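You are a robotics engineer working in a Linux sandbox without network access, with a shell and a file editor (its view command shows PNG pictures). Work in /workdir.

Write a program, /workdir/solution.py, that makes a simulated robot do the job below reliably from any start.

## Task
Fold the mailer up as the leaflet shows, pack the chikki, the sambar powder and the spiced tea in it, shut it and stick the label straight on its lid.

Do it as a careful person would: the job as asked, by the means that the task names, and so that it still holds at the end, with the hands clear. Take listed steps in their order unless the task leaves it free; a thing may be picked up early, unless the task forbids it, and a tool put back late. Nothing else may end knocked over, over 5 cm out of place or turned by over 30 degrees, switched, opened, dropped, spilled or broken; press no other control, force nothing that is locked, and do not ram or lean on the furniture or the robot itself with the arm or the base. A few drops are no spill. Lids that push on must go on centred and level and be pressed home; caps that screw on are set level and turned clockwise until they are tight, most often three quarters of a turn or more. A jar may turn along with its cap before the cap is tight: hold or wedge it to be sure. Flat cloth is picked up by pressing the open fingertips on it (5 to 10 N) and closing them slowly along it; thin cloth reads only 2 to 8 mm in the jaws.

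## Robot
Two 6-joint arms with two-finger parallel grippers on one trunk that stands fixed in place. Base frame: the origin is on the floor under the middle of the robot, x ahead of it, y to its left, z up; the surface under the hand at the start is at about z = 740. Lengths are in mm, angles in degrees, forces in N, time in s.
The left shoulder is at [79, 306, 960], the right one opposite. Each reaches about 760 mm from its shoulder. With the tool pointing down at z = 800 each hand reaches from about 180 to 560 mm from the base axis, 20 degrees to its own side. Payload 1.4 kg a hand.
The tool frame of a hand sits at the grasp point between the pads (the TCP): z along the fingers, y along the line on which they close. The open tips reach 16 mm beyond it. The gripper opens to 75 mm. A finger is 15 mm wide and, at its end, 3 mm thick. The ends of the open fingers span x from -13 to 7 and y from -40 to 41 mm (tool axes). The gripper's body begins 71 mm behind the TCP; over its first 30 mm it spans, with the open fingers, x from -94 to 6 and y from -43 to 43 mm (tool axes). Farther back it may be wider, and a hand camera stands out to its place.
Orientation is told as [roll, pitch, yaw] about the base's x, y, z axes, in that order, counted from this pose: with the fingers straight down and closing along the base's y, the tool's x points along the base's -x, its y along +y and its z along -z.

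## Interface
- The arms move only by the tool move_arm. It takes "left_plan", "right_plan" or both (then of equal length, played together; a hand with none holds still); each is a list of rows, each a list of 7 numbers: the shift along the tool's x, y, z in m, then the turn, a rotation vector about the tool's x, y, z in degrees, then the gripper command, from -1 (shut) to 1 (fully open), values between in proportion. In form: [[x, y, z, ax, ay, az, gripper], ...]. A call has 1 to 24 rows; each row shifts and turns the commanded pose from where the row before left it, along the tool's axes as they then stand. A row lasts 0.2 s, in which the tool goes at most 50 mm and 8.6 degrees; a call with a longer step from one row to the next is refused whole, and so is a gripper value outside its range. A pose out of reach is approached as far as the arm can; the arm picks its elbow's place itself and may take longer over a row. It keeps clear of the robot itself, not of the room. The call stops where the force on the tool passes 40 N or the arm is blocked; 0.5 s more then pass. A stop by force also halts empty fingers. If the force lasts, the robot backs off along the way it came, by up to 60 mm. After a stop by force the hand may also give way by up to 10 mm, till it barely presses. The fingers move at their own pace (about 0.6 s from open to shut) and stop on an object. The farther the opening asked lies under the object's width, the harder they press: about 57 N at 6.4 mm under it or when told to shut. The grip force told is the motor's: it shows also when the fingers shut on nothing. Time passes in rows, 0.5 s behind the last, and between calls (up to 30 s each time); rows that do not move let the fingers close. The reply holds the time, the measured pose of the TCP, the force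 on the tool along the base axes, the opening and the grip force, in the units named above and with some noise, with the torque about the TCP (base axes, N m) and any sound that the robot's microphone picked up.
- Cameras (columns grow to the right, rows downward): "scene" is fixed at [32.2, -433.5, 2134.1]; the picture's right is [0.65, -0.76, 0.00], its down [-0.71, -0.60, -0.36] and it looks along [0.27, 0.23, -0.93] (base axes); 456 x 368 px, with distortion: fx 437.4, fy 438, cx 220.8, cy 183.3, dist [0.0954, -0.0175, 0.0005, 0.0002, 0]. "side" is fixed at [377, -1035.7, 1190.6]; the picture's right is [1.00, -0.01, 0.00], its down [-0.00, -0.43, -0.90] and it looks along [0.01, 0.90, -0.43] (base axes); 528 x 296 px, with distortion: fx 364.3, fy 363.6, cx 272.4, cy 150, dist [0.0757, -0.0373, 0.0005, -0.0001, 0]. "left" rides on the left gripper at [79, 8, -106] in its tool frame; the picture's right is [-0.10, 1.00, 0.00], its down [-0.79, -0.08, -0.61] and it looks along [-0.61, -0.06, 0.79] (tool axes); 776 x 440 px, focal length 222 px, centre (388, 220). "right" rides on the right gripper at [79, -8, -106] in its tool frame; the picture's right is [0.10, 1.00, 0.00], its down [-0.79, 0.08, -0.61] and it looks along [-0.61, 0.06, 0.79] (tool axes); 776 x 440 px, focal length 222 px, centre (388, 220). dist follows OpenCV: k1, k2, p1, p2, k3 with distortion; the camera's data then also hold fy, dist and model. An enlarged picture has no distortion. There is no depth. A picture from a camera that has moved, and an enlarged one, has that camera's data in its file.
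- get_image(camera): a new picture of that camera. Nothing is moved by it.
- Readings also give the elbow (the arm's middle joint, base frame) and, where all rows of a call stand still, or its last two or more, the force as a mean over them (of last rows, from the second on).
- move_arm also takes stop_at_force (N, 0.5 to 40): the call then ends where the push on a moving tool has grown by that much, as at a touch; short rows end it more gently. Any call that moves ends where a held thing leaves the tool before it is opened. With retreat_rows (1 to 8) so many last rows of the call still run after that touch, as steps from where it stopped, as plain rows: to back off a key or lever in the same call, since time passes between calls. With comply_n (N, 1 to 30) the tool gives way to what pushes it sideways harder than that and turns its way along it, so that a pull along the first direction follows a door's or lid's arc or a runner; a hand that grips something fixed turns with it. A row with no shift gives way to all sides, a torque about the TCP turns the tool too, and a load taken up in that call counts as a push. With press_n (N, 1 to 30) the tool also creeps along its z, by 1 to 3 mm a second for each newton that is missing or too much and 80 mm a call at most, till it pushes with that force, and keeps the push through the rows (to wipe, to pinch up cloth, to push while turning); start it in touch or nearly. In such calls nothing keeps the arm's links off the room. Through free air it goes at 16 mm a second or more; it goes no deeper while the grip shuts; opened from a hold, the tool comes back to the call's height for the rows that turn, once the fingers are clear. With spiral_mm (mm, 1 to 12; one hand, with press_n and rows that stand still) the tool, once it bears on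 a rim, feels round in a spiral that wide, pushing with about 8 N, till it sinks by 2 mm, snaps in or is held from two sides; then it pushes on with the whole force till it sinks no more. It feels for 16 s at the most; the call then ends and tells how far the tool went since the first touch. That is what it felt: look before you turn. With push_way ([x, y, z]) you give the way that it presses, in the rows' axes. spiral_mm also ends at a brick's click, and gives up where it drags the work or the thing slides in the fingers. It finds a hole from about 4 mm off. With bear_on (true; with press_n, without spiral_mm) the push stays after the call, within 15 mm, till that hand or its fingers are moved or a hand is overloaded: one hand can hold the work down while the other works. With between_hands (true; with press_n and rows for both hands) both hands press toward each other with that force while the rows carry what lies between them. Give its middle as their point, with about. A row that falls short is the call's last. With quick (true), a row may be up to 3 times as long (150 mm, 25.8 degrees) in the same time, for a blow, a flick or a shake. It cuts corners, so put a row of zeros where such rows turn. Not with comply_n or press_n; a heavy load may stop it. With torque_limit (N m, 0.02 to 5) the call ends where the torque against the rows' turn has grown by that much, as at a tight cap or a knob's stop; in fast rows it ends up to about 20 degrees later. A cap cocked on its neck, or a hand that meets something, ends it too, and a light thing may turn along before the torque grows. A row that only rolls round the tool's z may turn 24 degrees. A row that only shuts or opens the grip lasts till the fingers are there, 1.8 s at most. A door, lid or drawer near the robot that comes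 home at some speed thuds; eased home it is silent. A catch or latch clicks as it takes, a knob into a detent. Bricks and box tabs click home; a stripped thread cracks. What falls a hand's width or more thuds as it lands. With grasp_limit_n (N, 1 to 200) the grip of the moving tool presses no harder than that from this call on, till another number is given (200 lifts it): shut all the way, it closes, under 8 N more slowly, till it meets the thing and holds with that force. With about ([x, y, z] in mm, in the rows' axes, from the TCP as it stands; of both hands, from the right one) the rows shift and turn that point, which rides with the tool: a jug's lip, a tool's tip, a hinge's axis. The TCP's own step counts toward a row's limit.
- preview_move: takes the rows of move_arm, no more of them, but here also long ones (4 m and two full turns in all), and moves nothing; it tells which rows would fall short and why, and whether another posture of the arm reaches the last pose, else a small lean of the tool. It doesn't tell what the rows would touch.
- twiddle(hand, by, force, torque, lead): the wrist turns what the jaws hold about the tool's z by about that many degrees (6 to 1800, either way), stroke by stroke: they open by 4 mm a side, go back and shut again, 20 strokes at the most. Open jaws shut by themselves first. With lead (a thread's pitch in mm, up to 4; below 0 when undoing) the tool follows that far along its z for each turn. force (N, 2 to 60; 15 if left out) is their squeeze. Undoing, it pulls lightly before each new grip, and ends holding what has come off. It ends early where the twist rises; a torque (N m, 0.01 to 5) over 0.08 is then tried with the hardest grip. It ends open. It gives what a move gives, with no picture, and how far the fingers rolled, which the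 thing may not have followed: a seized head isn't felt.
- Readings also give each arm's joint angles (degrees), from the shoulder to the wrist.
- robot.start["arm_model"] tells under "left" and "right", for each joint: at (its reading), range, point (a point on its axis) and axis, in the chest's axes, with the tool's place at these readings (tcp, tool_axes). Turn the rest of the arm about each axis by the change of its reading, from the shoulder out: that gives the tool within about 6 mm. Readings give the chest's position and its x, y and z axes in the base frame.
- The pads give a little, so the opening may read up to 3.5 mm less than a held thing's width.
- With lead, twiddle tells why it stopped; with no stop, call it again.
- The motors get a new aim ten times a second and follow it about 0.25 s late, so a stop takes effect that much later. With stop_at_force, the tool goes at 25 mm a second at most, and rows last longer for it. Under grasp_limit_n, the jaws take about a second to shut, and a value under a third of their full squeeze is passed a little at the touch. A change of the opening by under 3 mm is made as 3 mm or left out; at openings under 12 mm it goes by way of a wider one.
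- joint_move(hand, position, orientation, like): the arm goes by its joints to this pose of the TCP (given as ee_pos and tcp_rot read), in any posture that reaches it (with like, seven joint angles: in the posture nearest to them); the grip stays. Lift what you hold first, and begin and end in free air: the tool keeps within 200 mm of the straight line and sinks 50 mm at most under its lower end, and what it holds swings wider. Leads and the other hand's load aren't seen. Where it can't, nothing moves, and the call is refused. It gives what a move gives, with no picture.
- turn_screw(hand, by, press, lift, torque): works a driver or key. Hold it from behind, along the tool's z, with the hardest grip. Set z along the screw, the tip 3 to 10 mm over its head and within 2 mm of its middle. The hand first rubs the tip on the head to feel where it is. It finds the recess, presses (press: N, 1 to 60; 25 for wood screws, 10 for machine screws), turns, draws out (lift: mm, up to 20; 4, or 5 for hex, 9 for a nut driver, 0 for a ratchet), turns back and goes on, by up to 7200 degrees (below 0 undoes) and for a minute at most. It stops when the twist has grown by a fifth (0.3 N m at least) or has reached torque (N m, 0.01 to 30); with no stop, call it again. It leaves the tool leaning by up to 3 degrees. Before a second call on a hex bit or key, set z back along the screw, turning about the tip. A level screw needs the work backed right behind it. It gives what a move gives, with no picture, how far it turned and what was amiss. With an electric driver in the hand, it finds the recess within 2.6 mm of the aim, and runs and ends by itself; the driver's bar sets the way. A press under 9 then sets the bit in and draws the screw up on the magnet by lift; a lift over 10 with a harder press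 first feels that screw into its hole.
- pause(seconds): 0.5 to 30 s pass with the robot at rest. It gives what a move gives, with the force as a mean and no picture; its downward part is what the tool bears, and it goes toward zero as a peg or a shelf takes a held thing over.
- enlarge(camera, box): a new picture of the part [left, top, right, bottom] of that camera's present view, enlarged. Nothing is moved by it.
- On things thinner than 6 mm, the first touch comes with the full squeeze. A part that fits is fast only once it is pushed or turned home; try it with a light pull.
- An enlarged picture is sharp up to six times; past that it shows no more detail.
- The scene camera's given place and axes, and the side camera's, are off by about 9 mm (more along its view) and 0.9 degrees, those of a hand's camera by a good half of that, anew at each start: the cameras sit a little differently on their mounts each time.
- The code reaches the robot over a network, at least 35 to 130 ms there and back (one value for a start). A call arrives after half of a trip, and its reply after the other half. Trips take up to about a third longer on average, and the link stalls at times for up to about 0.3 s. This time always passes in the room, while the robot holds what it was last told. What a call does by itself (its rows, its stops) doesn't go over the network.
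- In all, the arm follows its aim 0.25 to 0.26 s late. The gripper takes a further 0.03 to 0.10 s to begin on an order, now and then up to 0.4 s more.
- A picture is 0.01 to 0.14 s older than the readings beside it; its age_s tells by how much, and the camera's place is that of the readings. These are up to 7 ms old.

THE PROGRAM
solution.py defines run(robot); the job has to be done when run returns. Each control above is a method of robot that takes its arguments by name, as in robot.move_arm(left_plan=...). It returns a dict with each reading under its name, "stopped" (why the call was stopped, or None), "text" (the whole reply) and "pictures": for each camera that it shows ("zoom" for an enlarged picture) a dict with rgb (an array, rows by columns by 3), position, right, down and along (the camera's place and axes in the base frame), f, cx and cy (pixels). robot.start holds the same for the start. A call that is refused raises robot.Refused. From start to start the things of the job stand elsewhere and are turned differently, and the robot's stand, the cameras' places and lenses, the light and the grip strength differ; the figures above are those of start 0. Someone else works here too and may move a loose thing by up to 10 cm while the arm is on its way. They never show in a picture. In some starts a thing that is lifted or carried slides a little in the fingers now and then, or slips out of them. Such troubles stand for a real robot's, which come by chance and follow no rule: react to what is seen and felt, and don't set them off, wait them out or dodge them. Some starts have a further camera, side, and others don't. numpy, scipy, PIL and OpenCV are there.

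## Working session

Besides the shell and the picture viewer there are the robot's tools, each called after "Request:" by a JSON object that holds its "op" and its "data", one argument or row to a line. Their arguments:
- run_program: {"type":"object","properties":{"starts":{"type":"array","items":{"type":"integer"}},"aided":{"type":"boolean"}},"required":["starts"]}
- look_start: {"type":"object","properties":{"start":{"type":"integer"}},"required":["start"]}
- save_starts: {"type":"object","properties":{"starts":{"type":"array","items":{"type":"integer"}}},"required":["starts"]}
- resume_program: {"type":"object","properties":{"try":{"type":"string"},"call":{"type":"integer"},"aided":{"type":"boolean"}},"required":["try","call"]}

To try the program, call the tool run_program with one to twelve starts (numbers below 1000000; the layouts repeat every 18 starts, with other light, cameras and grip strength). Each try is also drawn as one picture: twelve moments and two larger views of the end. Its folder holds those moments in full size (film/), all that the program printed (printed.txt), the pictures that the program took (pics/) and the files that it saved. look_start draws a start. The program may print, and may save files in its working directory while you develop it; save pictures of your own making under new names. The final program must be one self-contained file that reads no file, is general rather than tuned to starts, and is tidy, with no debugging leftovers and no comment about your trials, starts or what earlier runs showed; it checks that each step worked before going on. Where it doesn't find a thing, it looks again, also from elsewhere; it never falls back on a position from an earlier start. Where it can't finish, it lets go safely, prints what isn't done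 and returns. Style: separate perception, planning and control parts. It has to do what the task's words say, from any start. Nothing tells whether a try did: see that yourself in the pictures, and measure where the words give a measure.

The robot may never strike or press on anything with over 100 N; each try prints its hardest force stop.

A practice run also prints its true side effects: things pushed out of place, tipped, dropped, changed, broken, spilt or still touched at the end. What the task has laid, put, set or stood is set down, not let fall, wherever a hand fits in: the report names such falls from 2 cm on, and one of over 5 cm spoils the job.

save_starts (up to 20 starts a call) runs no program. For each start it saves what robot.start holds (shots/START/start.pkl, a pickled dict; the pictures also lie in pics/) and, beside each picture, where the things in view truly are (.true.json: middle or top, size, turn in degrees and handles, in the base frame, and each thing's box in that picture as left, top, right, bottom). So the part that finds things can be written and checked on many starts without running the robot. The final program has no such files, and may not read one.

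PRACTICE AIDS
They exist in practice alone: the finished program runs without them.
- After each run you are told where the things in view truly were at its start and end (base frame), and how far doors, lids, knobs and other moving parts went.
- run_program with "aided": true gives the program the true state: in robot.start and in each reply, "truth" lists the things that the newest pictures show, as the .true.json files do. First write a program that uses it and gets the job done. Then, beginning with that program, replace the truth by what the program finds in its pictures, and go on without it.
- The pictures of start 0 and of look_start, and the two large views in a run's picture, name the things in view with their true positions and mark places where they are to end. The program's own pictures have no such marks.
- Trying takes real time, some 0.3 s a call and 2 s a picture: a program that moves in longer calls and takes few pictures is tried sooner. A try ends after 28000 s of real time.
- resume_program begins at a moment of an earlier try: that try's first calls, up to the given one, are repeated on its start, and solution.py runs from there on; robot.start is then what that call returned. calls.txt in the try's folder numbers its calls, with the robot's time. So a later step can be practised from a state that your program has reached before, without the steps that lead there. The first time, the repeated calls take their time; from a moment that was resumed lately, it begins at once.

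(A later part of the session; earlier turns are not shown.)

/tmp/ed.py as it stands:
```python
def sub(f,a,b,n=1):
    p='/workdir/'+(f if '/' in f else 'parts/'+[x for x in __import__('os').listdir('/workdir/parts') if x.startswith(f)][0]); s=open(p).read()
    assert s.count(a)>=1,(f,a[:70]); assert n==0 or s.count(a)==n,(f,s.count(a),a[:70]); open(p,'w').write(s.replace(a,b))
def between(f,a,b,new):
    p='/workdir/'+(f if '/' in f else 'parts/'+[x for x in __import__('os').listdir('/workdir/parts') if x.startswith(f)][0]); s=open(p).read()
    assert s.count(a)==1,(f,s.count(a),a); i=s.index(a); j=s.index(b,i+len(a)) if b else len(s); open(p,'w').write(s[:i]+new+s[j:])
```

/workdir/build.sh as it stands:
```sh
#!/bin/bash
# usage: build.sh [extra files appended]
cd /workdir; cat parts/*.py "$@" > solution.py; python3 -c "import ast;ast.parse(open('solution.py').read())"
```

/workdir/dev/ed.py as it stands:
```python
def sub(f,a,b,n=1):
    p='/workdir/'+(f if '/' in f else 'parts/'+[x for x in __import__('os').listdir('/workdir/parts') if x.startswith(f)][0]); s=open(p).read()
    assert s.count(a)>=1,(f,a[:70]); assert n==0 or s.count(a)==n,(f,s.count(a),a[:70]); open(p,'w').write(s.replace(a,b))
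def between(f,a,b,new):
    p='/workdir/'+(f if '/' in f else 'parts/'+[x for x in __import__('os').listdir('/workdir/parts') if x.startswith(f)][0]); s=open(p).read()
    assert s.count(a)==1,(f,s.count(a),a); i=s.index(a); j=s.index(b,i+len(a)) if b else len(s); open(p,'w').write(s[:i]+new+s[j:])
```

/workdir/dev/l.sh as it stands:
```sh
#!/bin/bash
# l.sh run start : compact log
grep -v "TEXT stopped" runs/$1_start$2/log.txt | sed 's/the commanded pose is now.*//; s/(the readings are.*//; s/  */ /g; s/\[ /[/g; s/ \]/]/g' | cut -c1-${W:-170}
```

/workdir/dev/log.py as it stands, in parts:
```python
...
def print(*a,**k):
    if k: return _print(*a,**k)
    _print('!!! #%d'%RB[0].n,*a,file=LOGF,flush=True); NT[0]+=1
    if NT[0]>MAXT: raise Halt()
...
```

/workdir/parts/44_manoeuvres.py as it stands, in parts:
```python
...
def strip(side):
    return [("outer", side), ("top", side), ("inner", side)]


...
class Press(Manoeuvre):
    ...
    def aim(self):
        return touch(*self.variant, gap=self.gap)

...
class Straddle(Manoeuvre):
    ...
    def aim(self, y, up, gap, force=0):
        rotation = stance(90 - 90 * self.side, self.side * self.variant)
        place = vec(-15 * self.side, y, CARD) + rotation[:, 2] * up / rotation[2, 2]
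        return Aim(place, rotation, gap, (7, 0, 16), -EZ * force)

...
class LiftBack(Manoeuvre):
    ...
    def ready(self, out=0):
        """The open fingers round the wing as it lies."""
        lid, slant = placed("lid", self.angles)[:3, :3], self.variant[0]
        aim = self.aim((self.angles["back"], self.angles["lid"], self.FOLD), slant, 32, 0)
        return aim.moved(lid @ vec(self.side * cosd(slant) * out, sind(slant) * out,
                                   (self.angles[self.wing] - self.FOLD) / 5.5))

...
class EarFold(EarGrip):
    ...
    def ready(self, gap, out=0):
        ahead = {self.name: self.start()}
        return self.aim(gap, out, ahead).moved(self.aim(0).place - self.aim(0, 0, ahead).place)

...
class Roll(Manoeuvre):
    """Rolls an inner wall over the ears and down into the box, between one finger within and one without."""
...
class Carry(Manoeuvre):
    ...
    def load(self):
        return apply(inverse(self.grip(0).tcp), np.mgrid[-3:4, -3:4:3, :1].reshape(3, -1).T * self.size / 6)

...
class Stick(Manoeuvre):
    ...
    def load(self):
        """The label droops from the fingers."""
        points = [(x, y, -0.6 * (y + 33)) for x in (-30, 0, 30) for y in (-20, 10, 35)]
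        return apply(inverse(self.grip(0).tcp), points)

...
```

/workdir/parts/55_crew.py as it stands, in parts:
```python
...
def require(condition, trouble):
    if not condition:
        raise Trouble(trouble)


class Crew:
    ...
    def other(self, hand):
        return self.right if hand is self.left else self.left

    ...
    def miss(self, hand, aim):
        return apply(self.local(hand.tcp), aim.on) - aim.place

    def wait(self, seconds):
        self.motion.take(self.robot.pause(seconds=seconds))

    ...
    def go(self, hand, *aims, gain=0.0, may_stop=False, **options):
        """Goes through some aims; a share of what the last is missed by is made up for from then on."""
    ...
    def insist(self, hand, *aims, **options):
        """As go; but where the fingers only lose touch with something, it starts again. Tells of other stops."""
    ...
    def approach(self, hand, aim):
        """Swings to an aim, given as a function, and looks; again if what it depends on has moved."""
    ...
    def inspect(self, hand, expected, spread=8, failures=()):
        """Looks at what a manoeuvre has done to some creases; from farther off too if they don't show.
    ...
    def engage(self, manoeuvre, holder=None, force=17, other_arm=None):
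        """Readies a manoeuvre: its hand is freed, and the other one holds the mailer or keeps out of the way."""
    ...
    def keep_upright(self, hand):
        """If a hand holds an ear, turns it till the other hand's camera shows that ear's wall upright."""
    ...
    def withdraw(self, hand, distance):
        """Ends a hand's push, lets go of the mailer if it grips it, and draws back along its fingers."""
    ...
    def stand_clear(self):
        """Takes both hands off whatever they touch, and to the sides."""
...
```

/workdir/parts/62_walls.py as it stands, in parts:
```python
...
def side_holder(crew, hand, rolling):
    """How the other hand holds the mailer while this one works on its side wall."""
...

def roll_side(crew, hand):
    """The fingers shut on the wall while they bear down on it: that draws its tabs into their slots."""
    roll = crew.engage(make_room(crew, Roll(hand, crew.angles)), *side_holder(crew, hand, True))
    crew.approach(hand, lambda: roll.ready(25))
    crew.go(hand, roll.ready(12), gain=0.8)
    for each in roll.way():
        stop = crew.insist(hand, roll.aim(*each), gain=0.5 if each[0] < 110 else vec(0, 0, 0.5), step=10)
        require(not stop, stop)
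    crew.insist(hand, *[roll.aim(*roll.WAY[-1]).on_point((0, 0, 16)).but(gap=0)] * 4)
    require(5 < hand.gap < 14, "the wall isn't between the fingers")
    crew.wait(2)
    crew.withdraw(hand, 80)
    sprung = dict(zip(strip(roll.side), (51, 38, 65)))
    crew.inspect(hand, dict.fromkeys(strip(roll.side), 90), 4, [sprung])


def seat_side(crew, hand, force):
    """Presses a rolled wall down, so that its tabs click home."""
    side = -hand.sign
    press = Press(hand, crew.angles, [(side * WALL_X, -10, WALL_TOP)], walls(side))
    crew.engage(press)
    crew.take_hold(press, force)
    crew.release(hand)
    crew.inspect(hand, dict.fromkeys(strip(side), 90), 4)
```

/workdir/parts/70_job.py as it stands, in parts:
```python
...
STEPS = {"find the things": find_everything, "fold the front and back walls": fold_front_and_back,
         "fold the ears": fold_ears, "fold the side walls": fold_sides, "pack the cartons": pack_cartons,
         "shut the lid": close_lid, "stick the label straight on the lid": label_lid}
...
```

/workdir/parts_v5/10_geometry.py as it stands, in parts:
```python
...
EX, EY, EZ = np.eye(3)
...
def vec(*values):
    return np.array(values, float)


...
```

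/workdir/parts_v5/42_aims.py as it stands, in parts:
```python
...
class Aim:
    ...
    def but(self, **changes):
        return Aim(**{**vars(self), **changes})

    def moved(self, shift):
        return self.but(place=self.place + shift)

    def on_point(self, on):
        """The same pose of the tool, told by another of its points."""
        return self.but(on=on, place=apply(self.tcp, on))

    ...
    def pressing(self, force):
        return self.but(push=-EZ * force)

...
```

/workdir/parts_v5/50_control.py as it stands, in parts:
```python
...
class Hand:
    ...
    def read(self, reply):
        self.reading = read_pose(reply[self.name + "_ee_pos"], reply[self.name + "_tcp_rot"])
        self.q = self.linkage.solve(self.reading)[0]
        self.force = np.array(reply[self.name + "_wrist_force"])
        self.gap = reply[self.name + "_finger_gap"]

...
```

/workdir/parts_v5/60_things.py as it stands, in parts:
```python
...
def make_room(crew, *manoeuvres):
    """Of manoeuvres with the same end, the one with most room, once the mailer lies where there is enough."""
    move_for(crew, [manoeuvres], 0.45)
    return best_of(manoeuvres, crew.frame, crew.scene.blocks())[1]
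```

```bash
cd /workdir && sed -n '/^class LidFold/,$p' parts/44*; sed -n 140,160p parts/42*; sed -n '1,/^class EarGrip/p' parts/44*
```

```text
class LidFold(Manoeuvre):
    """Folds a wing or the flap, pinched by its faces; the lid is swayed to where the arm has room."""

    working = 100

    def __init__(self, hand, angles, name):
        super().__init__(hand, angles)
        self.name, self.touched, side = name, [name], self.side
        if name == "flap":
            self.spots, self.ways = [(side * x, 272) for x in (0, 30, 55)], [-90 - side * a for a in range(0, 51, 10)]
            self.top, self.lids, self.leave = 118, (-40, -30, -20, -5), 14
        else:
            self.spots, self.ways = [(side * 122, 197), (side * 120, 180)], [-90 - side * a for a in range(0, 81, 10)]
            self.top, self.lids, self.leave = 110, (-25, -15, -5, 5), 17

    def variants(self):
        return itertools.product(self.spots, self.ways, SIDES, self.lids, self.lids)

    def cost(self):
        early, late = self.variant[3:]
        return (abs(early - self.angles["lid"]) + abs(late - early)) / 200

    def aim(self, lid, angle, gap=0, out=0):
        return pinch(self.name, *self.variant[:3], {**self.angles, "lid": lid, self.name: angle}, gap, out)

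    def way(self):
        """The lid's angle and the panel's, from now till the panel is bent farthest."""
        lid, angle = self.angles["lid"], self.angles[self.name]
        return [(np.interp(part, (0, 0.35, 1), (lid, *self.variant[3:])), angle + (self.top - angle) * part)
                for part in np.linspace(0, 1, 7)]

    def end(self):
        return self.leave - 14, max(spring_back(self.top), self.angles[self.name])

    def stages(self):
        way = self.way()
        moments = [(*way[0], 34, 42)] + [(*each, 3, 0) for each in way[::2]] + [(*self.end(), 34, 38)]
        return [(self.aim(*each), {"lid": each[0], self.name: each[1]}) for each in moments]


class LidRaise(LidFold):
    """Only stands the lid up, by a wing that stays as it is."""

    def __init__(self, hand, angles):
        super().__init__(hand, angles, ("wing", -hand.sign))
        self.ways = [-90 - self.side * slant for slant in range(30, 111, 10)]
        self.top, self.lids = angles[self.name], (0,)


class WingRoll(Manoeuvre):
    """Bends a wing on toward the lid's inside, between one fingertip on it and one on the lid's back."""

    working, TOP = 60, 159

    def __init__(self, hand, angles):
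        super().__init__(hand, angles)
        self.wing = "wing", self.side
        self.touched = [self.wing, "lid"]

    def variants(self):
        return itertools.product(range(10, 50, 5), (-20, -10, 0, 10, 20), SIDES)

    def way(self):
        return [angle for angle in (20, 45, 70, 90, 110, 125, 140) if angle > self.angles[self.wing] + 5] + [self.TOP]

    def shape(self, angle, lid):
        """lid: its angle at rest, from which the push on the wing sways it a little."""
        return {"lid": lid + np.interp(angle, (0, 45, 90, 125), (0, 5, 2, 0)), self.wing: angle}

    def aim(self, shape, off=0, load=1.0, gap=None):
        (slant, lean, flip), side, angle = self.variant, self.side, shape[self.wing]
        lid, wing = (placed(name, {**self.angles, **shape}) for name in ("lid", self.wing))
        pointing = (-side * cosd(slant) * cosd(lean), -sind(slant), -cosd(slant) * sind(lean))
        rotation, normal = lid[:3, :3] @ tool_axes(pointing, EZ * flip * side), lid[:3, 2]
        tip, closing = apply(wing, (side * 128, 193.7, -off)), rotation[:, 1] @ normal
        if gap is None:
            gap = min(75, (tip - lid[:3, 3]) @ normal / abs(closing) + np.interp(angle, (90, 120, 138), (75, 14, 0)))
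        push = wing[:3, 2] * 170 * np.radians(np.clip(angle, 0, 0.365 * angle + 6.7)) / 41 * load
        push -= normal * (push @ normal) * np.interp(angle, (115, 138), (0, 1))
        across = gap / 2 + np.interp(angle, (0, 40, 70, 120), (6, 3.5, 3, 0))
        return Aim(tip, rotation, gap, (np.interp(angle, (20, 60), (0, 4)), np.sign(closing) * across, 16), push)

    def ready(self, out=0):
        return self.aim({self.wing: self.angles[self.wing]}, 12, 0).moved(EX * self.side * out)

    def stages(self):
        shapes = [self.shape(angle, self.angles["lid"]) for angle in self.way()]
        return [(self.ready(), {})] + [(self.aim(each), each) for each in shapes]


class Shut(Manoeuvre):
    """Brings the lid down with one fingertip on its back, while the other keeps the flap aimed into the box."""

    touched, working = ("flap", "lid", "front"), 70
    # the lid's angle, the flap's, where the fingertip is on the flap, the hand's pitch
    WAY = [(14, 104, 43, 5), (28, 104, 43, 8), (42, 106, 43, 10), (52, 113, 43, 12), (58, 113, 42, 12),
           (64, 113, 39, 12), (71, 109, 32, 12)]

    def variants(self):
        return itertools.product((0, -15 * self.side), (0, 10 * self.side, 20 * self.side), (0, 180))

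    def clip(self, lid, flap, reach, pitch, slack=0, off=0, load=1.0):
        """slack: how far the finger at the lid's back stays off it."""
        (x, lean, camera), shape, rest = self.variant, {"back": 90, "lid": lid, "flap": flap}, self.angles["flap"]
        lid_frame, flap_frame, rotation = placed("lid", shape), placed("flap", shape), stance(camera, lean, pitch)
        normal, hinge = lid_frame[:3, 2], vec(x, 59, 64.2)
        finger = np.sign(rotation[:, 1] @ normal)
        tip, across = apply(flap_frame, (x, 236.6 + reach, -off)), finger * rotation[:, 1]
        gap = min(75, (tip - lid_frame[:3, 3]) @ normal / (across @ normal) + slack)
        on_flap = flap_frame[:3, 2] * 290 * np.clip((flap - rest) / (0.6 * rest + 11), 0, 1) / reach
        missing = np.interp(lid, (0, 12), (0, 300)) - cross(tip - hinge, on_flap)[0]
        on_lid = max(missing / cross(tip - across * gap - hinge, normal)[0], 0) * np.interp(slack, (0, 14), (1, 0))
        on = (0, finger * (gap / 2 + np.interp(flap, (70, 130), (2.5, 0))), 16)
        return Aim(tip, rotation, gap, on, load * (on_flap + normal * on_lid) * (1, 0.15, 0.8))

    def ready(self, off):
        return self.clip(self.angles["lid"], self.angles["flap"], 43, 5, 50, off, 0)

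    def way(self):
        """Aims, each with the lid's and the flap's angle, till the flap is within the front wall."""
        lid = self.angles["lid"]
        moments = [(lid + 3, max(85, self.angles["flap"]), 43, 2, 40), (max(lid, 6), 100, 43, 3, 8)]
        moments += [each for each in self.WAY if each[0] > min(lid, 45)]
        return [(self.clip(*each), {"lid": each[0], "flap": each[1]}) for each in moments]

    def press(self, lid, along, load, off=0):
        """One fingertip on the lid's back, so far from its hinge."""
        (x, lean, camera), frame = self.variant, placed("lid", {"back": 90, "lid": lid})
        rotation = stance(camera, lean, np.interp(lid, (70, 90), (15, 0)))
        return Aim(apply(frame, (x, 121.7 + along, -off)), rotation, 75, (0, np.sign(rotation[1, 1]) * 39, 16),
                   frame[:3, 2] * load * 355 / along)

    def stages(self):
        return [(self.ready(14), {})] + self.way() + [(self.press(90, 95, 0), {"lid": 90, "flap": 92})]


# ============================================================================
# Planning: the manoeuvres with the cartons and the label
# ============================================================================

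BERTHS = {"sambar powder": (-54, 10), "chikki": (57, -10), "spiced tea": (3, 0)}  # x in the box, the hand's lean
LABEL_ON_LID = pose((10, 0, WALL_TOP))


def berths(name, size, packed):
    """The poses at which a carton is let go in the box, on top of any that is in its way there.

    Beside a wall it is tipped, to give the hand room.
    """
    x, lean = BERTHS[name]
    foot = np.mgrid[-2:3, -2:3, :1].reshape(3, -1).T * size[[1, 0, 2]] / 4.5 + (x, 0, 10)
    level = CARD + 1 + max((block.size[2] for block in packed if block.distance(foot).min() < 0), default=0)
    tipped = turned(vec(x + np.sign(lean) * size[1] / 2, 0, level), EY * lean)
    return [tipped @ pose((x, 2, level), rot(EZ * yaw)) for yaw in (90, -90)]


class Carry(Manoeuvre):
    """Takes a carton by its long sides from where it lies to one of some poses."""

    touched, working = ["table", "base"] + walls(1) + walls(-1), 75

    def __init__(self, hand, angles, size, source, targets):
        super().__init__(hand, angles)
        self.size, self.source, self.targets = size, source, targets

    def variants(self):
        return itertools.product(range(-40, 41, 10), (0, -10, 10), (0, 180), (25, 13), self.targets)

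    def cost(self):
        pitch, lean, _, slack, _ = self.variant
        return abs(pitch) / 200 + abs(lean) / 25 + (25 - slack) / 40

    def grip(self, gap, up=0):
        """In the carton's frame; the fingers' lowest corner stays clear of the table."""
        pitch, lean, turn = self.variant[:3]
        rotation = rot(EX * lean) @ rot(EY * pitch) @ rot(EZ * turn) @ FINGERS_DOWN
        return Aim((0, 0, max(7 + abs(lean) / 3, self.size[2] - 20) + abs(pitch) / 20 + up), rotation, gap)

    def load(self):
        return apply(inverse(self.grip(0).tcp), np.mgrid[-3:4, -3:4:3, :1].reshape(3, -1).T * self.size / 6)

    def take(self, source, up=0):
        return self.grip(min(self.size[1] + self.variant[3], 75), up).into(source)

    def put(self, gap, up=0):
        return self.grip(gap).into(self.variant[4]).moved(EZ * up)

    def stages(self):
        return [(self.take(self.source, up), {}) for up in (0, 50)] + [
            (self.put(self.size[1] + 5, up), {}) for up in (0, 80)]


class Stick(Manoeuvre):
    """Takes the label by its free end, and lays it on the lid from its far end on."""

    touched, working = (("thing", 0), "lid", "front", "flap"), 28

    def __init__(self, hand, angles, source):
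        """The feeder is the first of the blocks."""
        super().__init__(hand, angles)
        self.source = source

    def variants(self):
        return itertools.product(range(-60, 76, 15), (15, 25, 35, 45), SIDES)

    def cost(self):
        return abs(self.variant[0]) / 300 + abs(self.variant[1] - 25) / 100

    def grip(self, gap, out=0, up=0):
        """In the label's frame."""
        slant, pitch, flip = self.variant
        spot = vec(np.interp(slant, (-45, 45), (-16, 16)), -33, up)
        return Aim(spot, rot(EX * -pitch) @ tool_axes((-sind(slant), cosd(slant), 0), EZ * flip), gap).backed(out)

    def load(self):
        """The label droops from the fingers."""
        points = [(x, y, -0.6 * (y + 33)) for x in (-30, 0, 30) for y in (-20, 10, 35)]
        return apply(inverse(self.grip(0).tcp), points)

    def lay(self, up, gap=0, out=0):
        """With the fingers so high, the label's far end meets the lid where it is to lie."""
        short = 78 - np.sqrt(78 ** 2 - up ** 2) + 0.02 * up
        return self.grip(gap, out, up).moved(EY * short).into(LABEL_ON_LID)

    def stages(self):
        return [(self.grip(26, out).into(self.source), {}) for out in (30, 0)] + [(self.lay(up, 2), {}) for up in (58, 12)]
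    def sweep(self, frame):
        """The balls of the arm at each stage."""
        return np.array([self.hand.balls_at(aim.into(frame)) for aim, _ in self.stages()])

    def shapes(self):
        """The first, the middle and the last of the shapes that the mailer goes through."""
        changes = [changes for _, changes in self.stages()]
        return [changes[0], changes[len(changes) // 2], changes[-1]]


def best_of(manoeuvres, frame, blocks):
    """Of manoeuvres with the same end, the ease of the one with most room, and that one."""
    return max(((each.choose(frame, blocks) - each.cost() / 2, each) for each in manoeuvres), key=first)


# ============================================================================
# Planning: the manoeuvres that hold the mailer
# ============================================================================

WALL_X, WALL_TOP = 94.8, 66.0


def strip(side):
    return [("outer", side), ("top", side), ("inner", side)]


def ears(side):
    return [("front ear", side), ("back ear", side)]


def walls(side):
    return ["front"] + strip(side) + ears(side)


class Press(Manoeuvre):
    """Fingertips bear on one of some spots."""

    working, leeway = 12, 40

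    def __init__(self, hand, angles, spots, touched, stances=STANCES, gap=0):
        super().__init__(hand, angles)
        self.spots, self.touched, self.stances, self.gap = np.array(spots, float), touched, stances, gap

    def variants(self):
        return itertools.product(self.spots, self.stances)

    def cost(self):
        return 0.5 * (1 + self.variant[1][2, 2])

    def aim(self):
        return touch(*self.variant, gap=self.gap)

    def stages(self):
        aim = Aim(self.variant[0] + EZ * 4, self.variant[1], self.gap, (0, 0, 14))
        return [(aim, changes) for changes in self.changes]


class Straddle(Manoeuvre):
    """Pinches the standing front wall down to its foot, where it holds the base against the lid's pull."""

    touched, working, leeway = ("table", "base", "front"), 75, 130

    def variants(self):
        return (22, 15, 30)

    def cost(self):
        return abs(self.variant - 22) / 30

    def aim(self, y, up, gap, force=0):
        rotation = stance(90 - 90 * self.side, self.side * self.variant)
        place = vec(-15 * self.side, y, CARD) + rotation[:, 2] * up / rotation[2, 2]
        return Aim(place, rotation, gap, (7, 0, 16), -EZ * force)

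    def stages(self):
        return [(self.aim(-45, 40, 75), {}), (self.aim(-59, 0, 3), {"base": 0})]


class EarGrip(Manoeuvre):
```

```bash
cd /workdir && grep -h -B3 -A3 "SOUND heard" runs/0[4-7]*_start10/log.txt | cut -c1-260 | head -24; grep -n "ANG\b.*top\|top" runs/079_start10/log.txt | tail -3 | cut -c1-400; python3 - <<'E'
import pickle
for r in ('070','075','079','080'):
    try:
        D=pickle.load(open(f'/workdir/runs/{r}_start10/data.pkl','rb')); e=D[-1]
        print(r,type(e),(e.get('ang') if isinstance(e,dict) else None))
    except Exception as x: print(r,x)
E
```

```text
#249 255 r err [-0.1  0.9  6. ] rot [-0.5  0.4 -0.7] off [-0.4  2.3  0.5] F [ 0.1 -0.2  0.5] g21.7 T[357, 12, 742] y-88.0 t1 fe+=90 o+=90 t+=89 be+=90 i+=74 fe-=86 be-=81 w-=15
#250 None r aim [ 93.9 -12.   39.9] is [ 93.9 -12.   39.9] F [-2.1  3.4 -0.2] o1 g10.5/0 stopped in row 2 (right hand): the held thing left the tool; the commanded pose is now the heard: click, click T[356, 14, 742] y-87.0 t0 fe+=90 o+=90 t+=81 be+=90 i+=99 fe
#250 270 r err [-1.   1.4  6.4] rot [-0.4  0.6 -0.5] off [-0.4  2.3 -2.7] F [-2.1  3.4 -0.2] g10.5 T[356, 14, 742] y-87.0 t0 fe+=90 o+=90 t+=81 be+=90 i+=99 fe-=86 be-=80 w-=15
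   SOUND heard: click, click
#251 pinch r err [-1.9  0.5  5.6] rot [-0.3  0.3 -0.3] off [-0.4  2.3 -2.7] F [ 0.7 -2.1 11. ] g8.8 T[356, 14, 742] y-87.0 t0 fe+=90 o+=90 t+=81 be+=90 i+=99 fe-=86 be-=80 w-=15
#254 open r aim [94.4 -5.7 15.8] is [94.6 -7.5 13.7] F [-0.1 -0.2  1.4] o1 g29.7/0  T[357, 14, 742] y-87.0 t0 fe+=90 o+=90 t+=81 be+=90 i+=98 fe-=86 be-=80 w-=15
#255 up r aim [ 94.4 -31.4  86.2] is [ 94.4 -31.   85.1] F [ 1.5  0.7 -2.3] o2 g29.7/0  T[357, 14, 742] y-87.0 t0 fe+=90 o+=90 t+=81 be+=90 i+=98 fe-=86 be-=80 w-=15
--
#303 look  r q0.70/220/0 d [-0.6 -1.3  0.5] E[366.8  15.7 738.5 -87.3] front=89 back=93 lid=-32 flap=-20 fe+=87 be+=82 o+=90 t+=91 i+=90 fe-=86 be-=79 w-=12 o-=95 t-=90 i-=88 T[375, 27, 741] y-87.0 t0 t-=75 fe-=90 t+=80 i-=104 o-=90 fe+=90 i+=99 front=88 o+=90
#305 look seat l q0.68/211/0 d [  9.1 -10.7  -1.1] E[373.9  22.8 738.4 -87.8] front=89 back=91 lid=-30 flap=-20 fe+=86 be+=81 o+=91 t+=92 i+=90 fe-=86 be-=83 w-=14 o-=92 t-=90 i-=89 T[375, 27, 741] y-87.0 t0 t-=75 t+=80 i-=104 o-=90 fe+=90 i+=99 front=88 o+=90
#307 seated l err [-1.2 -2.7 -3.4] rot [-0.4  0.7 -0.1] off [ 0.8 -0.5  1.2] F [ 1.7  1.3 12.3] g0.0 T[375, 27, 741] y-87.0 t0 t-=81 t+=80 i-=99 o-=90 fe+=90 i+=99 front=89 o+=90 w-=15
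   SOUND heard: click, click
#308  l aim [-94.  -22.4 112.6] is [-93.4 -21.3 114. ] F [-2.  -1.7 -2.3] o1 g0.0/43  T[375, 27, 741] y-87.0 t0 t-=81 t+=80 i-=99 o-=90 fe+=90 i+=99 front=89 o+=90 w-=15
#311 look seat r q0.77/161/0 d [-0.1 -0.9 -0.2] E[374.3  23.  738.4 -87.8] front=89 back=92 lid=-29 flap=-20 fe+=86 be+=81 o+=90 t+=92 i+=90 fe-=85 be-=83 w-=14 o-=92 t-=91 i-=89 T[375, 27, 741] y-87.0 t0 t-=81 t+=80 fe+=90 i+=99 front=89 o+=90 w-=15 lid=-26 b
#313 seated r err [ 1.9 -1.9 -1.9] rot [-1.2 -0.3 -0. ] off [0.1 2.5 1.7] F [ 2.1 -2.7 11.6] g0.0 T[375, 27, 741] y-87.0 t0 t-=81 t+=80 fe+=90 i+=99 front=89 o+=90 w-=15 lid=-26 back=90
11:{'name': 'label', 'centre': [550.0, -309.0, 862.0], 'size': [60.0, 90.0, 0.0], 'yaw': -74.0, 'tilt': 50, 'foot_top_z': [828.0, 896.0]}
13:{'name': 'label', 'centre': [335.0, -11.0, 858.0], 'size': [60.0, 90.0, 0.0], 'yaw': -95.0, 'tilt': 49, 'foot_top_z': [823.0, 892.0]}
15:{'name': 'label', 'centre': [335.0, -11.0, 858.0], 'size': [60.0, 90.0, 0.0], 'yaw': -95.0, 'tilt': 49, 'foot_top_z': [823.0, 892.0]}
070 <class 'dict'> {('top', -1): 85.4, ('front ear', -1): 89.5, 'flap': 55.8, ('inner', -1): 93.9, ('outer', -1): 89.6, ('back ear', -1): 89.5, ('wing', -1): 65.9, 'front': 89.6, ('wing', 1): 63.2, 'lid': 15.4, ('top', 1): 84.8, ('back ear', 1): 89.5, ('outer', 1): 89.6, ('inner', 1): 94.5}
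075 <class 'dict'> {'front': 89.6, 'back': 89.5, ('inner', -1): 98.5, 'flap': 104.2, ('outer', -1): 89.6, ('top', -1): 80.7, 'lid': -3.8, ('inner', 1): 98.8, ('top', 1): 80.5, ('wing', -1): 92.8, ('outer', 1): 89.6, ('front ear', -1): 89.5}
079 list index out of range
080 list index out of range
```

```bash
cd /workdir && python3 - <<'E'
exec(open('dev/ed.py').read())
between('62','def roll_side(crew, hand):','def seat_side','''def roll_side(crew, hand):
    """At the end the fingers hold the wall lightly and slide down on it: that draws its tabs into their slots."""
    roll = crew.engage(make_room(crew, Roll(hand, crew.angles)), *side_holder(crew, hand, True))
    crew.approach(hand, lambda: roll.ready(25))
    crew.keep_upright(crew.other(hand))
    crew.go(hand, roll.ready(12), gain=0.8)
    clicks, way = crew.motion.clicks, roll.way()
    for each in way[:-1]:
        gain = 0.5 if each[0] < 110 else vec(0, 0, 0.5 * (each[0] < 150))
        stop = crew.insist(hand, roll.aim(*each), gain=gain, step=10)
        require(not stop, stop)
    shut = roll.aim(*way[-1]).on_point((0, 0, 16)).but(gap=0)
    for squeeze, rows in ((30, 6), (8, 4)):
        crew.insist(hand, *[shut.moved(EZ * 2).pressing(2)] * rows, grasp_limit_n=squeeze)
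    require(5 < hand.gap < 14, "the wall isn't between the fingers")
    for force in (8, 13, 17, 21):
        if crew.motion.clicks < clicks + 2 and crew.miss(hand, shut)[2] > -4:
            crew.insist(hand, *[shut.pressing(force)] * 2)
    crew.wait(2)
    crew.withdraw(hand, 80)
    sprung = dict(zip(strip(roll.side), (51, 38, 65)))
    crew.inspect(hand, dict(zip(strip(roll.side), (90, 84, 96))), 4, [sprung])


''')
sub('62','''    crew.inspect(hand, dict.fromkeys(strip(side), 90), 4)''','''    crew.inspect(hand, dict(zip(strip(side), (90, 84, 96))), 4)''')
E
cat > dev/x_rest.py <<'E'

def rest_from(k):
    def f(crew):
        todo=list(STEPS)[k:]
        try:
            while todo: STEPS[todo[0]](crew); todo.pop(0)
        except Unfinished as w: print('Failed',w)
        crew.stand_clear()
    return f
E
echo "RESUME=('087_start13',279,rest_from(3))" > dev/x_go.py; ./build.sh dev/log.py dev/x_rest.py dev/x_go.py; grep -n "grasp_limit_n" parts/*
```

```text
parts/55_crew.py:114:        options = {"grasp_limit_n": 200} if hand.load is None else {}
parts/60_things.py:73:    crew.grip(hand, carry.take(source).but(gap=0), block.size[1] - 8, rows=6, grasp_limit_n=28)
parts/60_things.py:89:    crew.go(hand, free.backed(30), free.but(gap=free.gap - 10).backed(60), free.backed(100), grasp_limit_n=200)
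parts/62_walls.py:19:        crew.go(hand, *[aim(0, lever.span, tight, force, pinning=0.7, pull=3)] * 6, grasp_limit_n=squeeze)
parts/62_walls.py:192:        crew.insist(hand, *[shut.moved(EZ * 2).pressing(2)] * rows, grasp_limit_n=squeeze)
```

Request:
{"op": "resume_program", "data": {
  "try": "087_start13",
  "call": 279,
  "aided": true
}}

```text
start 13: the program ran to its end; ended at 1178 s after 317 calls; force stops 0; side effects: none; picture: runs/089_start13/film.png
truly, at the start (base frame, mm): mailer middle [480.0, 123.0, 741.0], turned -80.0 degrees; chikki middle [467.0, -385.0, 749.0], turned -79.0 degrees; mailer inside top [484.0, 123.0, 743.0], turned -80.0 degrees; sambar powder middle [532.0, 389.0, 751.0], turned 172.0 degrees; spiced tea middle [414.0, -177.0, 751.0], turned 25.0 degrees; label middle [672.0, -214.0, 815.0], turned -94.0 degrees; mailer right front ear middle [413.0, -12.0, 741.0], turned to -0.0 degrees (shut 90.0, open 0.0); mailer left inner wall middle [446.0, 319.0, 741.0], turned to 0.0 degrees (shut 90.0, open 0.0); mailer right inner wall middle [514.0, -74.0, 741.0], turned to 0.0 degrees (shut 90.0, open 0.0); mailer right wall top middle [508.0, -40.0, 741.0], turned to 0.0 degrees (shut 90.0, open 0.0); mailer left wall top middle [452.0, 285.0, 741.0], turned to 0.0 degrees (shut 90.0, open 0.0); mailer right outer wall middle [502.0, -5.0, 741.0], turned to -0.0 degrees (shut 90.0, open 0.0); mailer front wall middle [391.0, 107.0, 741.0], turned to 0.0 degrees (shut 90.0, open 0.0); mailer left front ear middle [372.0, 227.0, 741.0], turned to -0.0 degrees (shut 90.0, open 0.0); mailer left outer wall middle [458.0, 251.0, 741.0], turned to -0.0 degrees (shut 90.0, open 0.0); mailer left back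 ear middle [547.0, 257.0, 741.0], turned to 0.0 degrees (shut 90.0, open 0.0)
truly, at the end (base frame, mm): mailer middle [382.0, 19.0, 741.0], turned -88.0 degrees; chikki middle [378.0, -40.0, 752.0], turned 1.0 degrees; mailer inside top [386.0, 19.0, 743.0], turned -88.0 degrees; sambar powder middle [377.0, 76.0, 754.0], turned -178.0 degrees; spiced tea middle [362.0, 16.0, 754.0], turned 2.0 degrees; label middle [672.0, -214.0, 815.0], turned -94.0 degrees; mailer right lid wing middle [457.0, -84.0, 863.0], turned to 40.0 degrees (shut 90.0, open 0.0); mailer left lid wing middle [464.0, 132.0, 860.0], turned to 1.0 degrees (shut 90.0, open 0.0); mailer left inner wall middle [377.0, 173.0, 794.0], turned to 58.3 degrees (shut 90.0, open 0.0); mailer right inner wall middle [387.0, -136.0, 793.0], turned to 51.7 degrees (shut 90.0, open 0.0); mailer left front ear middle [333.0, 118.0, 779.0], turned to 76.6 degrees (shut 90.0, open 0.0); mailer right front ear middle [339.0, -87.0, 778.0], turned to 68.3 degrees (shut 90.0, open 0.0); mailer tuck flap middle [487.0, 22.0, 942.0], turned to -1.2 degrees (shut 90.0, open 0.0); mailer left wall top middle [377.0, 180.0, 762.0], turned to 32.6 degrees (shut 90.0, open 0.0); mailer right wall top middle [387.0, -142.0, 761.0], turned to 38.5 degrees (shut 90.0, open 0.0); mailer left back ear middle [421.0, 124.0, 777.0], turned to 69.3 degrees (shut 90.0, open 0.0)
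truly, parts that move: mailer right front ear turns from 90 (shut) to 0 (open) degrees: -0 at the start, -0 to 90.1 on the way, 68.3 at the end; mailer left inner wall turns from 90 (shut) to 0 (open) degrees: 0 at the start, 0 to 110.9 on the way, 58.3 at the end; mailer right inner wall turns from 90 (shut) to 0 (open) degrees: 0 at the start, 0 to 108 on the way, 51.7 at the end; mailer right wall top turns from 90 (shut) to 0 (open) degrees: 0 at the start, -0.2 to 92 on the way, 38.5 at the end; mailer left wall top turns from 90 (shut) to 0 (open) degrees: 0 at the start, -0.5 to 86.3 on the way, 32.6 at the end; mailer right outer wall turns from 90 (shut) to 0 (open) degrees: -0 at the start, -0 to 90.4 on the way, 15.3 at the end; mailer front wall turns from 90 (shut) to 0 (open) degrees: 0 at the start, 0 to 87.5 on the way, 69.8 at the end; mailer left front ear turns from 90 (shut) to 0 (open) degrees: -0 at the start, -0 to 90.1 on the way, 76.6 at the end
```

```bash
cd /workdir; dev/l.sh 089 13 | grep -n '^==\|!!!\|->\|heard\|STOP\|END' | cut -c1-230
```

```text
1:== #279 t546 cpu1 roll_side R
23:!!! #299 rolling a side wall: the wall isn't between the fingers
31:== #305 t589 cpu5 roll_side R
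55: -> E(414 15 -88) T(410 28 -87 t0) front=87/85 back=89/87 lid=-29/-28 fe+=86/90 be+=75/90 w+=10/10 o+=90/90 t+=84/73 i+=95/106 fe-=83/84 be-=72/72 i-=15/15
56:== #328 t626 cpu7 raise_side L
79: -> E(415 16 -88) T(410 30 -86 t0) front=88/85 back=85/83 lid=-30/-28 fe+=86/90 be+=75/90 w+=9/10 o+=90/90 t+=84/73 i+=97/107 fe-=85/84 be-=71/71 o-=45/54 i-=15/17
80:== #349 t659 cpu9 roll_side L
100: -> E(415 16 -88) T(410 29 -86 t0) front=87/85 back=85/83 lid=-30/-28 fe+=86/90 be+=75/90 w+=9/10 o+=91/90 t+=84/72 i+=98/108 fe-=85/90 be-=71/90 o-=90/90 t-=84/69 i-=96/
101:== #369 t689 cpu10 seat_side L 
112: -> E(410 15 -86) T(379 7 -81 t0) front=88/85 back=79/72 lid=-30/-28 fe+=86/85 be+=75/72 w+=9/10 o+=91/50 t+=84/48 i+=98/63 fe-=85/84 be-=71/71 w-=3/0 o-=87/45 t-=84/46 i
113:== #379 t710 cpu15 seat_side R 
120: -> E(406 6 -86) T(379 7 -81 t0) front=79/85 back=75/72 lid=-26/-28 flap=-4/0 fe+=86/85 be+=75/73 w+=9/10 o+=98/51 t+=87/42 i+=100/64 fe-=85/84 be-=71/71 w-=3/0 o-=86/45 
121:== #385 t724 cpu18 seat_side L 
129: -> E(399 -1 -83) T(379 7 -81 t0) front=78/85 back=75/70 lid=-29/-28 fe+=86/85 be+=75/73 w+=10/10 o+=98/51 t+=87/42 i+=99/64 fe-=85/84 be-=71/72 o-=89/51 t-=84/40 i-=96/6
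130:== #392 t742 cpu21 seat_side R 
138: -> E(398 -1 -83) T(379 7 -81 t0) front=79/84 back=74/69 lid=-29/-28 fe+=86/85 be+=75/72 w+=10/10 o+=99/52 t+=87/42 i+=100/64 fe-=85/84 be-=71/72 o-=89/51 t-=84/40 i-=96/
140:== #399 t759 cpu37 drag WallGrip 
147:!!! #405 bringing the mailer within reach: the fingers shut on nothing
156:== #414 t806 cpu46 drag WallGrip 
162:!!! #419 bringing the mailer within reach: the fingers shut on nothing
171:== #428 t839 cpu55 drag WallGrip 
177:!!! #433 bringing the mailer within reach: the fingers shut on nothing
184:== #438 t858 cpu61 drag WallGrip 
190:!!! #443 bringing the mailer within reach: the fingers shut on nothing
197:== #448 t877 cpu66 pick_up sambar powder 
206: -> sambar T(378 489 811 y-150 t0) chikki T(467 -385 749 y-79 t0) spiced T(374 -440 751 y-24 t0)
207:== #454 t892 cpu67 set_down 
214: -> sambar T(398 65 754 y-172 t0) chikki T(467 -385 749 y-79 t0) spiced T(374 -440 751 y-24 t0)
217:== #462 t904 cpu69 pick_up chikki 
227: -> sambar T(398 65 754 y-172 t0) chikki T(469 -384 809 y-80 t0) spiced T(374 -440 751 y-24 t0)
228:== #469 t921 cpu70 set_down 
235: -> sambar T(398 65 754 y-172 t0) chikki T(411 -45 752 y8 t0) spiced T(374 -440 751 y-24 t0)
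238:== #477 t935 cpu74 pick_up spiced tea 
247: -> sambar T(398 65 754 y-172 t0) chikki T(411 -45 752 y8 t0) spiced T(376 -441 813 y-24 t0)
248:== #483 t946 cpu74 set_down 
255: -> sambar T(398 68 754 y-173 t0) chikki T(411 -46 752 y8 t0) spiced T(408 9 754 y7 t0)
259:== #491 t960 cpu77 drag Straddle 
269: -> E(408 -23 -73) T(407 -4 -70 t0) front=75/77 back=67/67 lid=-27/-27 fe+=86/69 be+=75/64 w+=8/10 o+=77/16 t+=88/38 i+=96/52 fe-=85/77 be-=71/70 o-=66/16 t-=86/32 i-=99/
270:== #500 t978 cpu80 fold_on_lid LidRaise Press 
289: -> E(412 -22 -73) T(408 -2 -74 t0) front=77/76 back=67/74 lid=-5/-27 fe+=86/59 be+=75/64 w+=10/10 o+=76/8 t+=86/38 i+=88/52 fe-=85/77 be-=71/70 o-=61/16 t-=86/32 i-=99/5
291:== #519 t1022 cpu90 drag Straddle 
302: -> E(379 1 -90) T(384 20 -88 t0) base=4/0 front=74/70 back=68/72 lid=-7/-14 fe+=86/68 be+=75/64 w+=10/10 o+=75/15 t+=86/38 i+=92/52 fe-=85/77 be-=71/70 o-=63/17 t-=86/32
303:== #529 t1046 cpu92 fold_on_lid LidFold Press 
321: -> E(384 6 -90) T(384 20 -88 t0) base=3/0 front=66/70 back=74/73 lid=4/16 fe+=86/68 be+=75/64 w+=63/60 o+=86/16 t+=82/38 i+=99/52 fe-=85/77 be-=71/70 o-=78/17 t-=86/32 i
322:== #547 t1082 cpu98 roll_wing R
336: -> E(386 7 -89) T(385 20 -87 t0) base=3/0 front=65/70 back=75/73 fe+=86/68 be+=75/64 w+=42/37 o+=84/16 t+=82/38 i+=98/52 fe-=85/77 be-=71/70 o-=77/17 t-=87/32 i-=102/58
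337:== #562 t1112 cpu102 roll_wing R
352: -> E(386 3 -91) T(381 17 -91 t0) base=3/0 front=70/70 back=80/78 lid=7/3 fe+=86/68 be+=75/62 w+=57/50 o+=87/15 t+=82/38 i+=99/52 fe-=85/77 be-=71/69 o-=77/16 t-=87/32 i-
353:== #577 t1137 cpu106 roll_wing R
360:#584 STOP move_arm ['right_plan'] stopped in row 5 (right hand): the held thing left the tool; 
361:!!! #585 folding a wing on: stopped in row 5 (right hand): the held thing left the tool; 
371:!!! #596 Failed folding a wing on
373:END #596 t1178 cpu114 E(384 15 -93) T(382 19 -88 t0) front=67/70 back=80/76 fe+=86/68 be+=75/62 w+=55/40 o+=87/15 t+=82/38 i+=99/52 fe-=85/77 be-=71/69 w-=3/1 o-=66/16 t-
```

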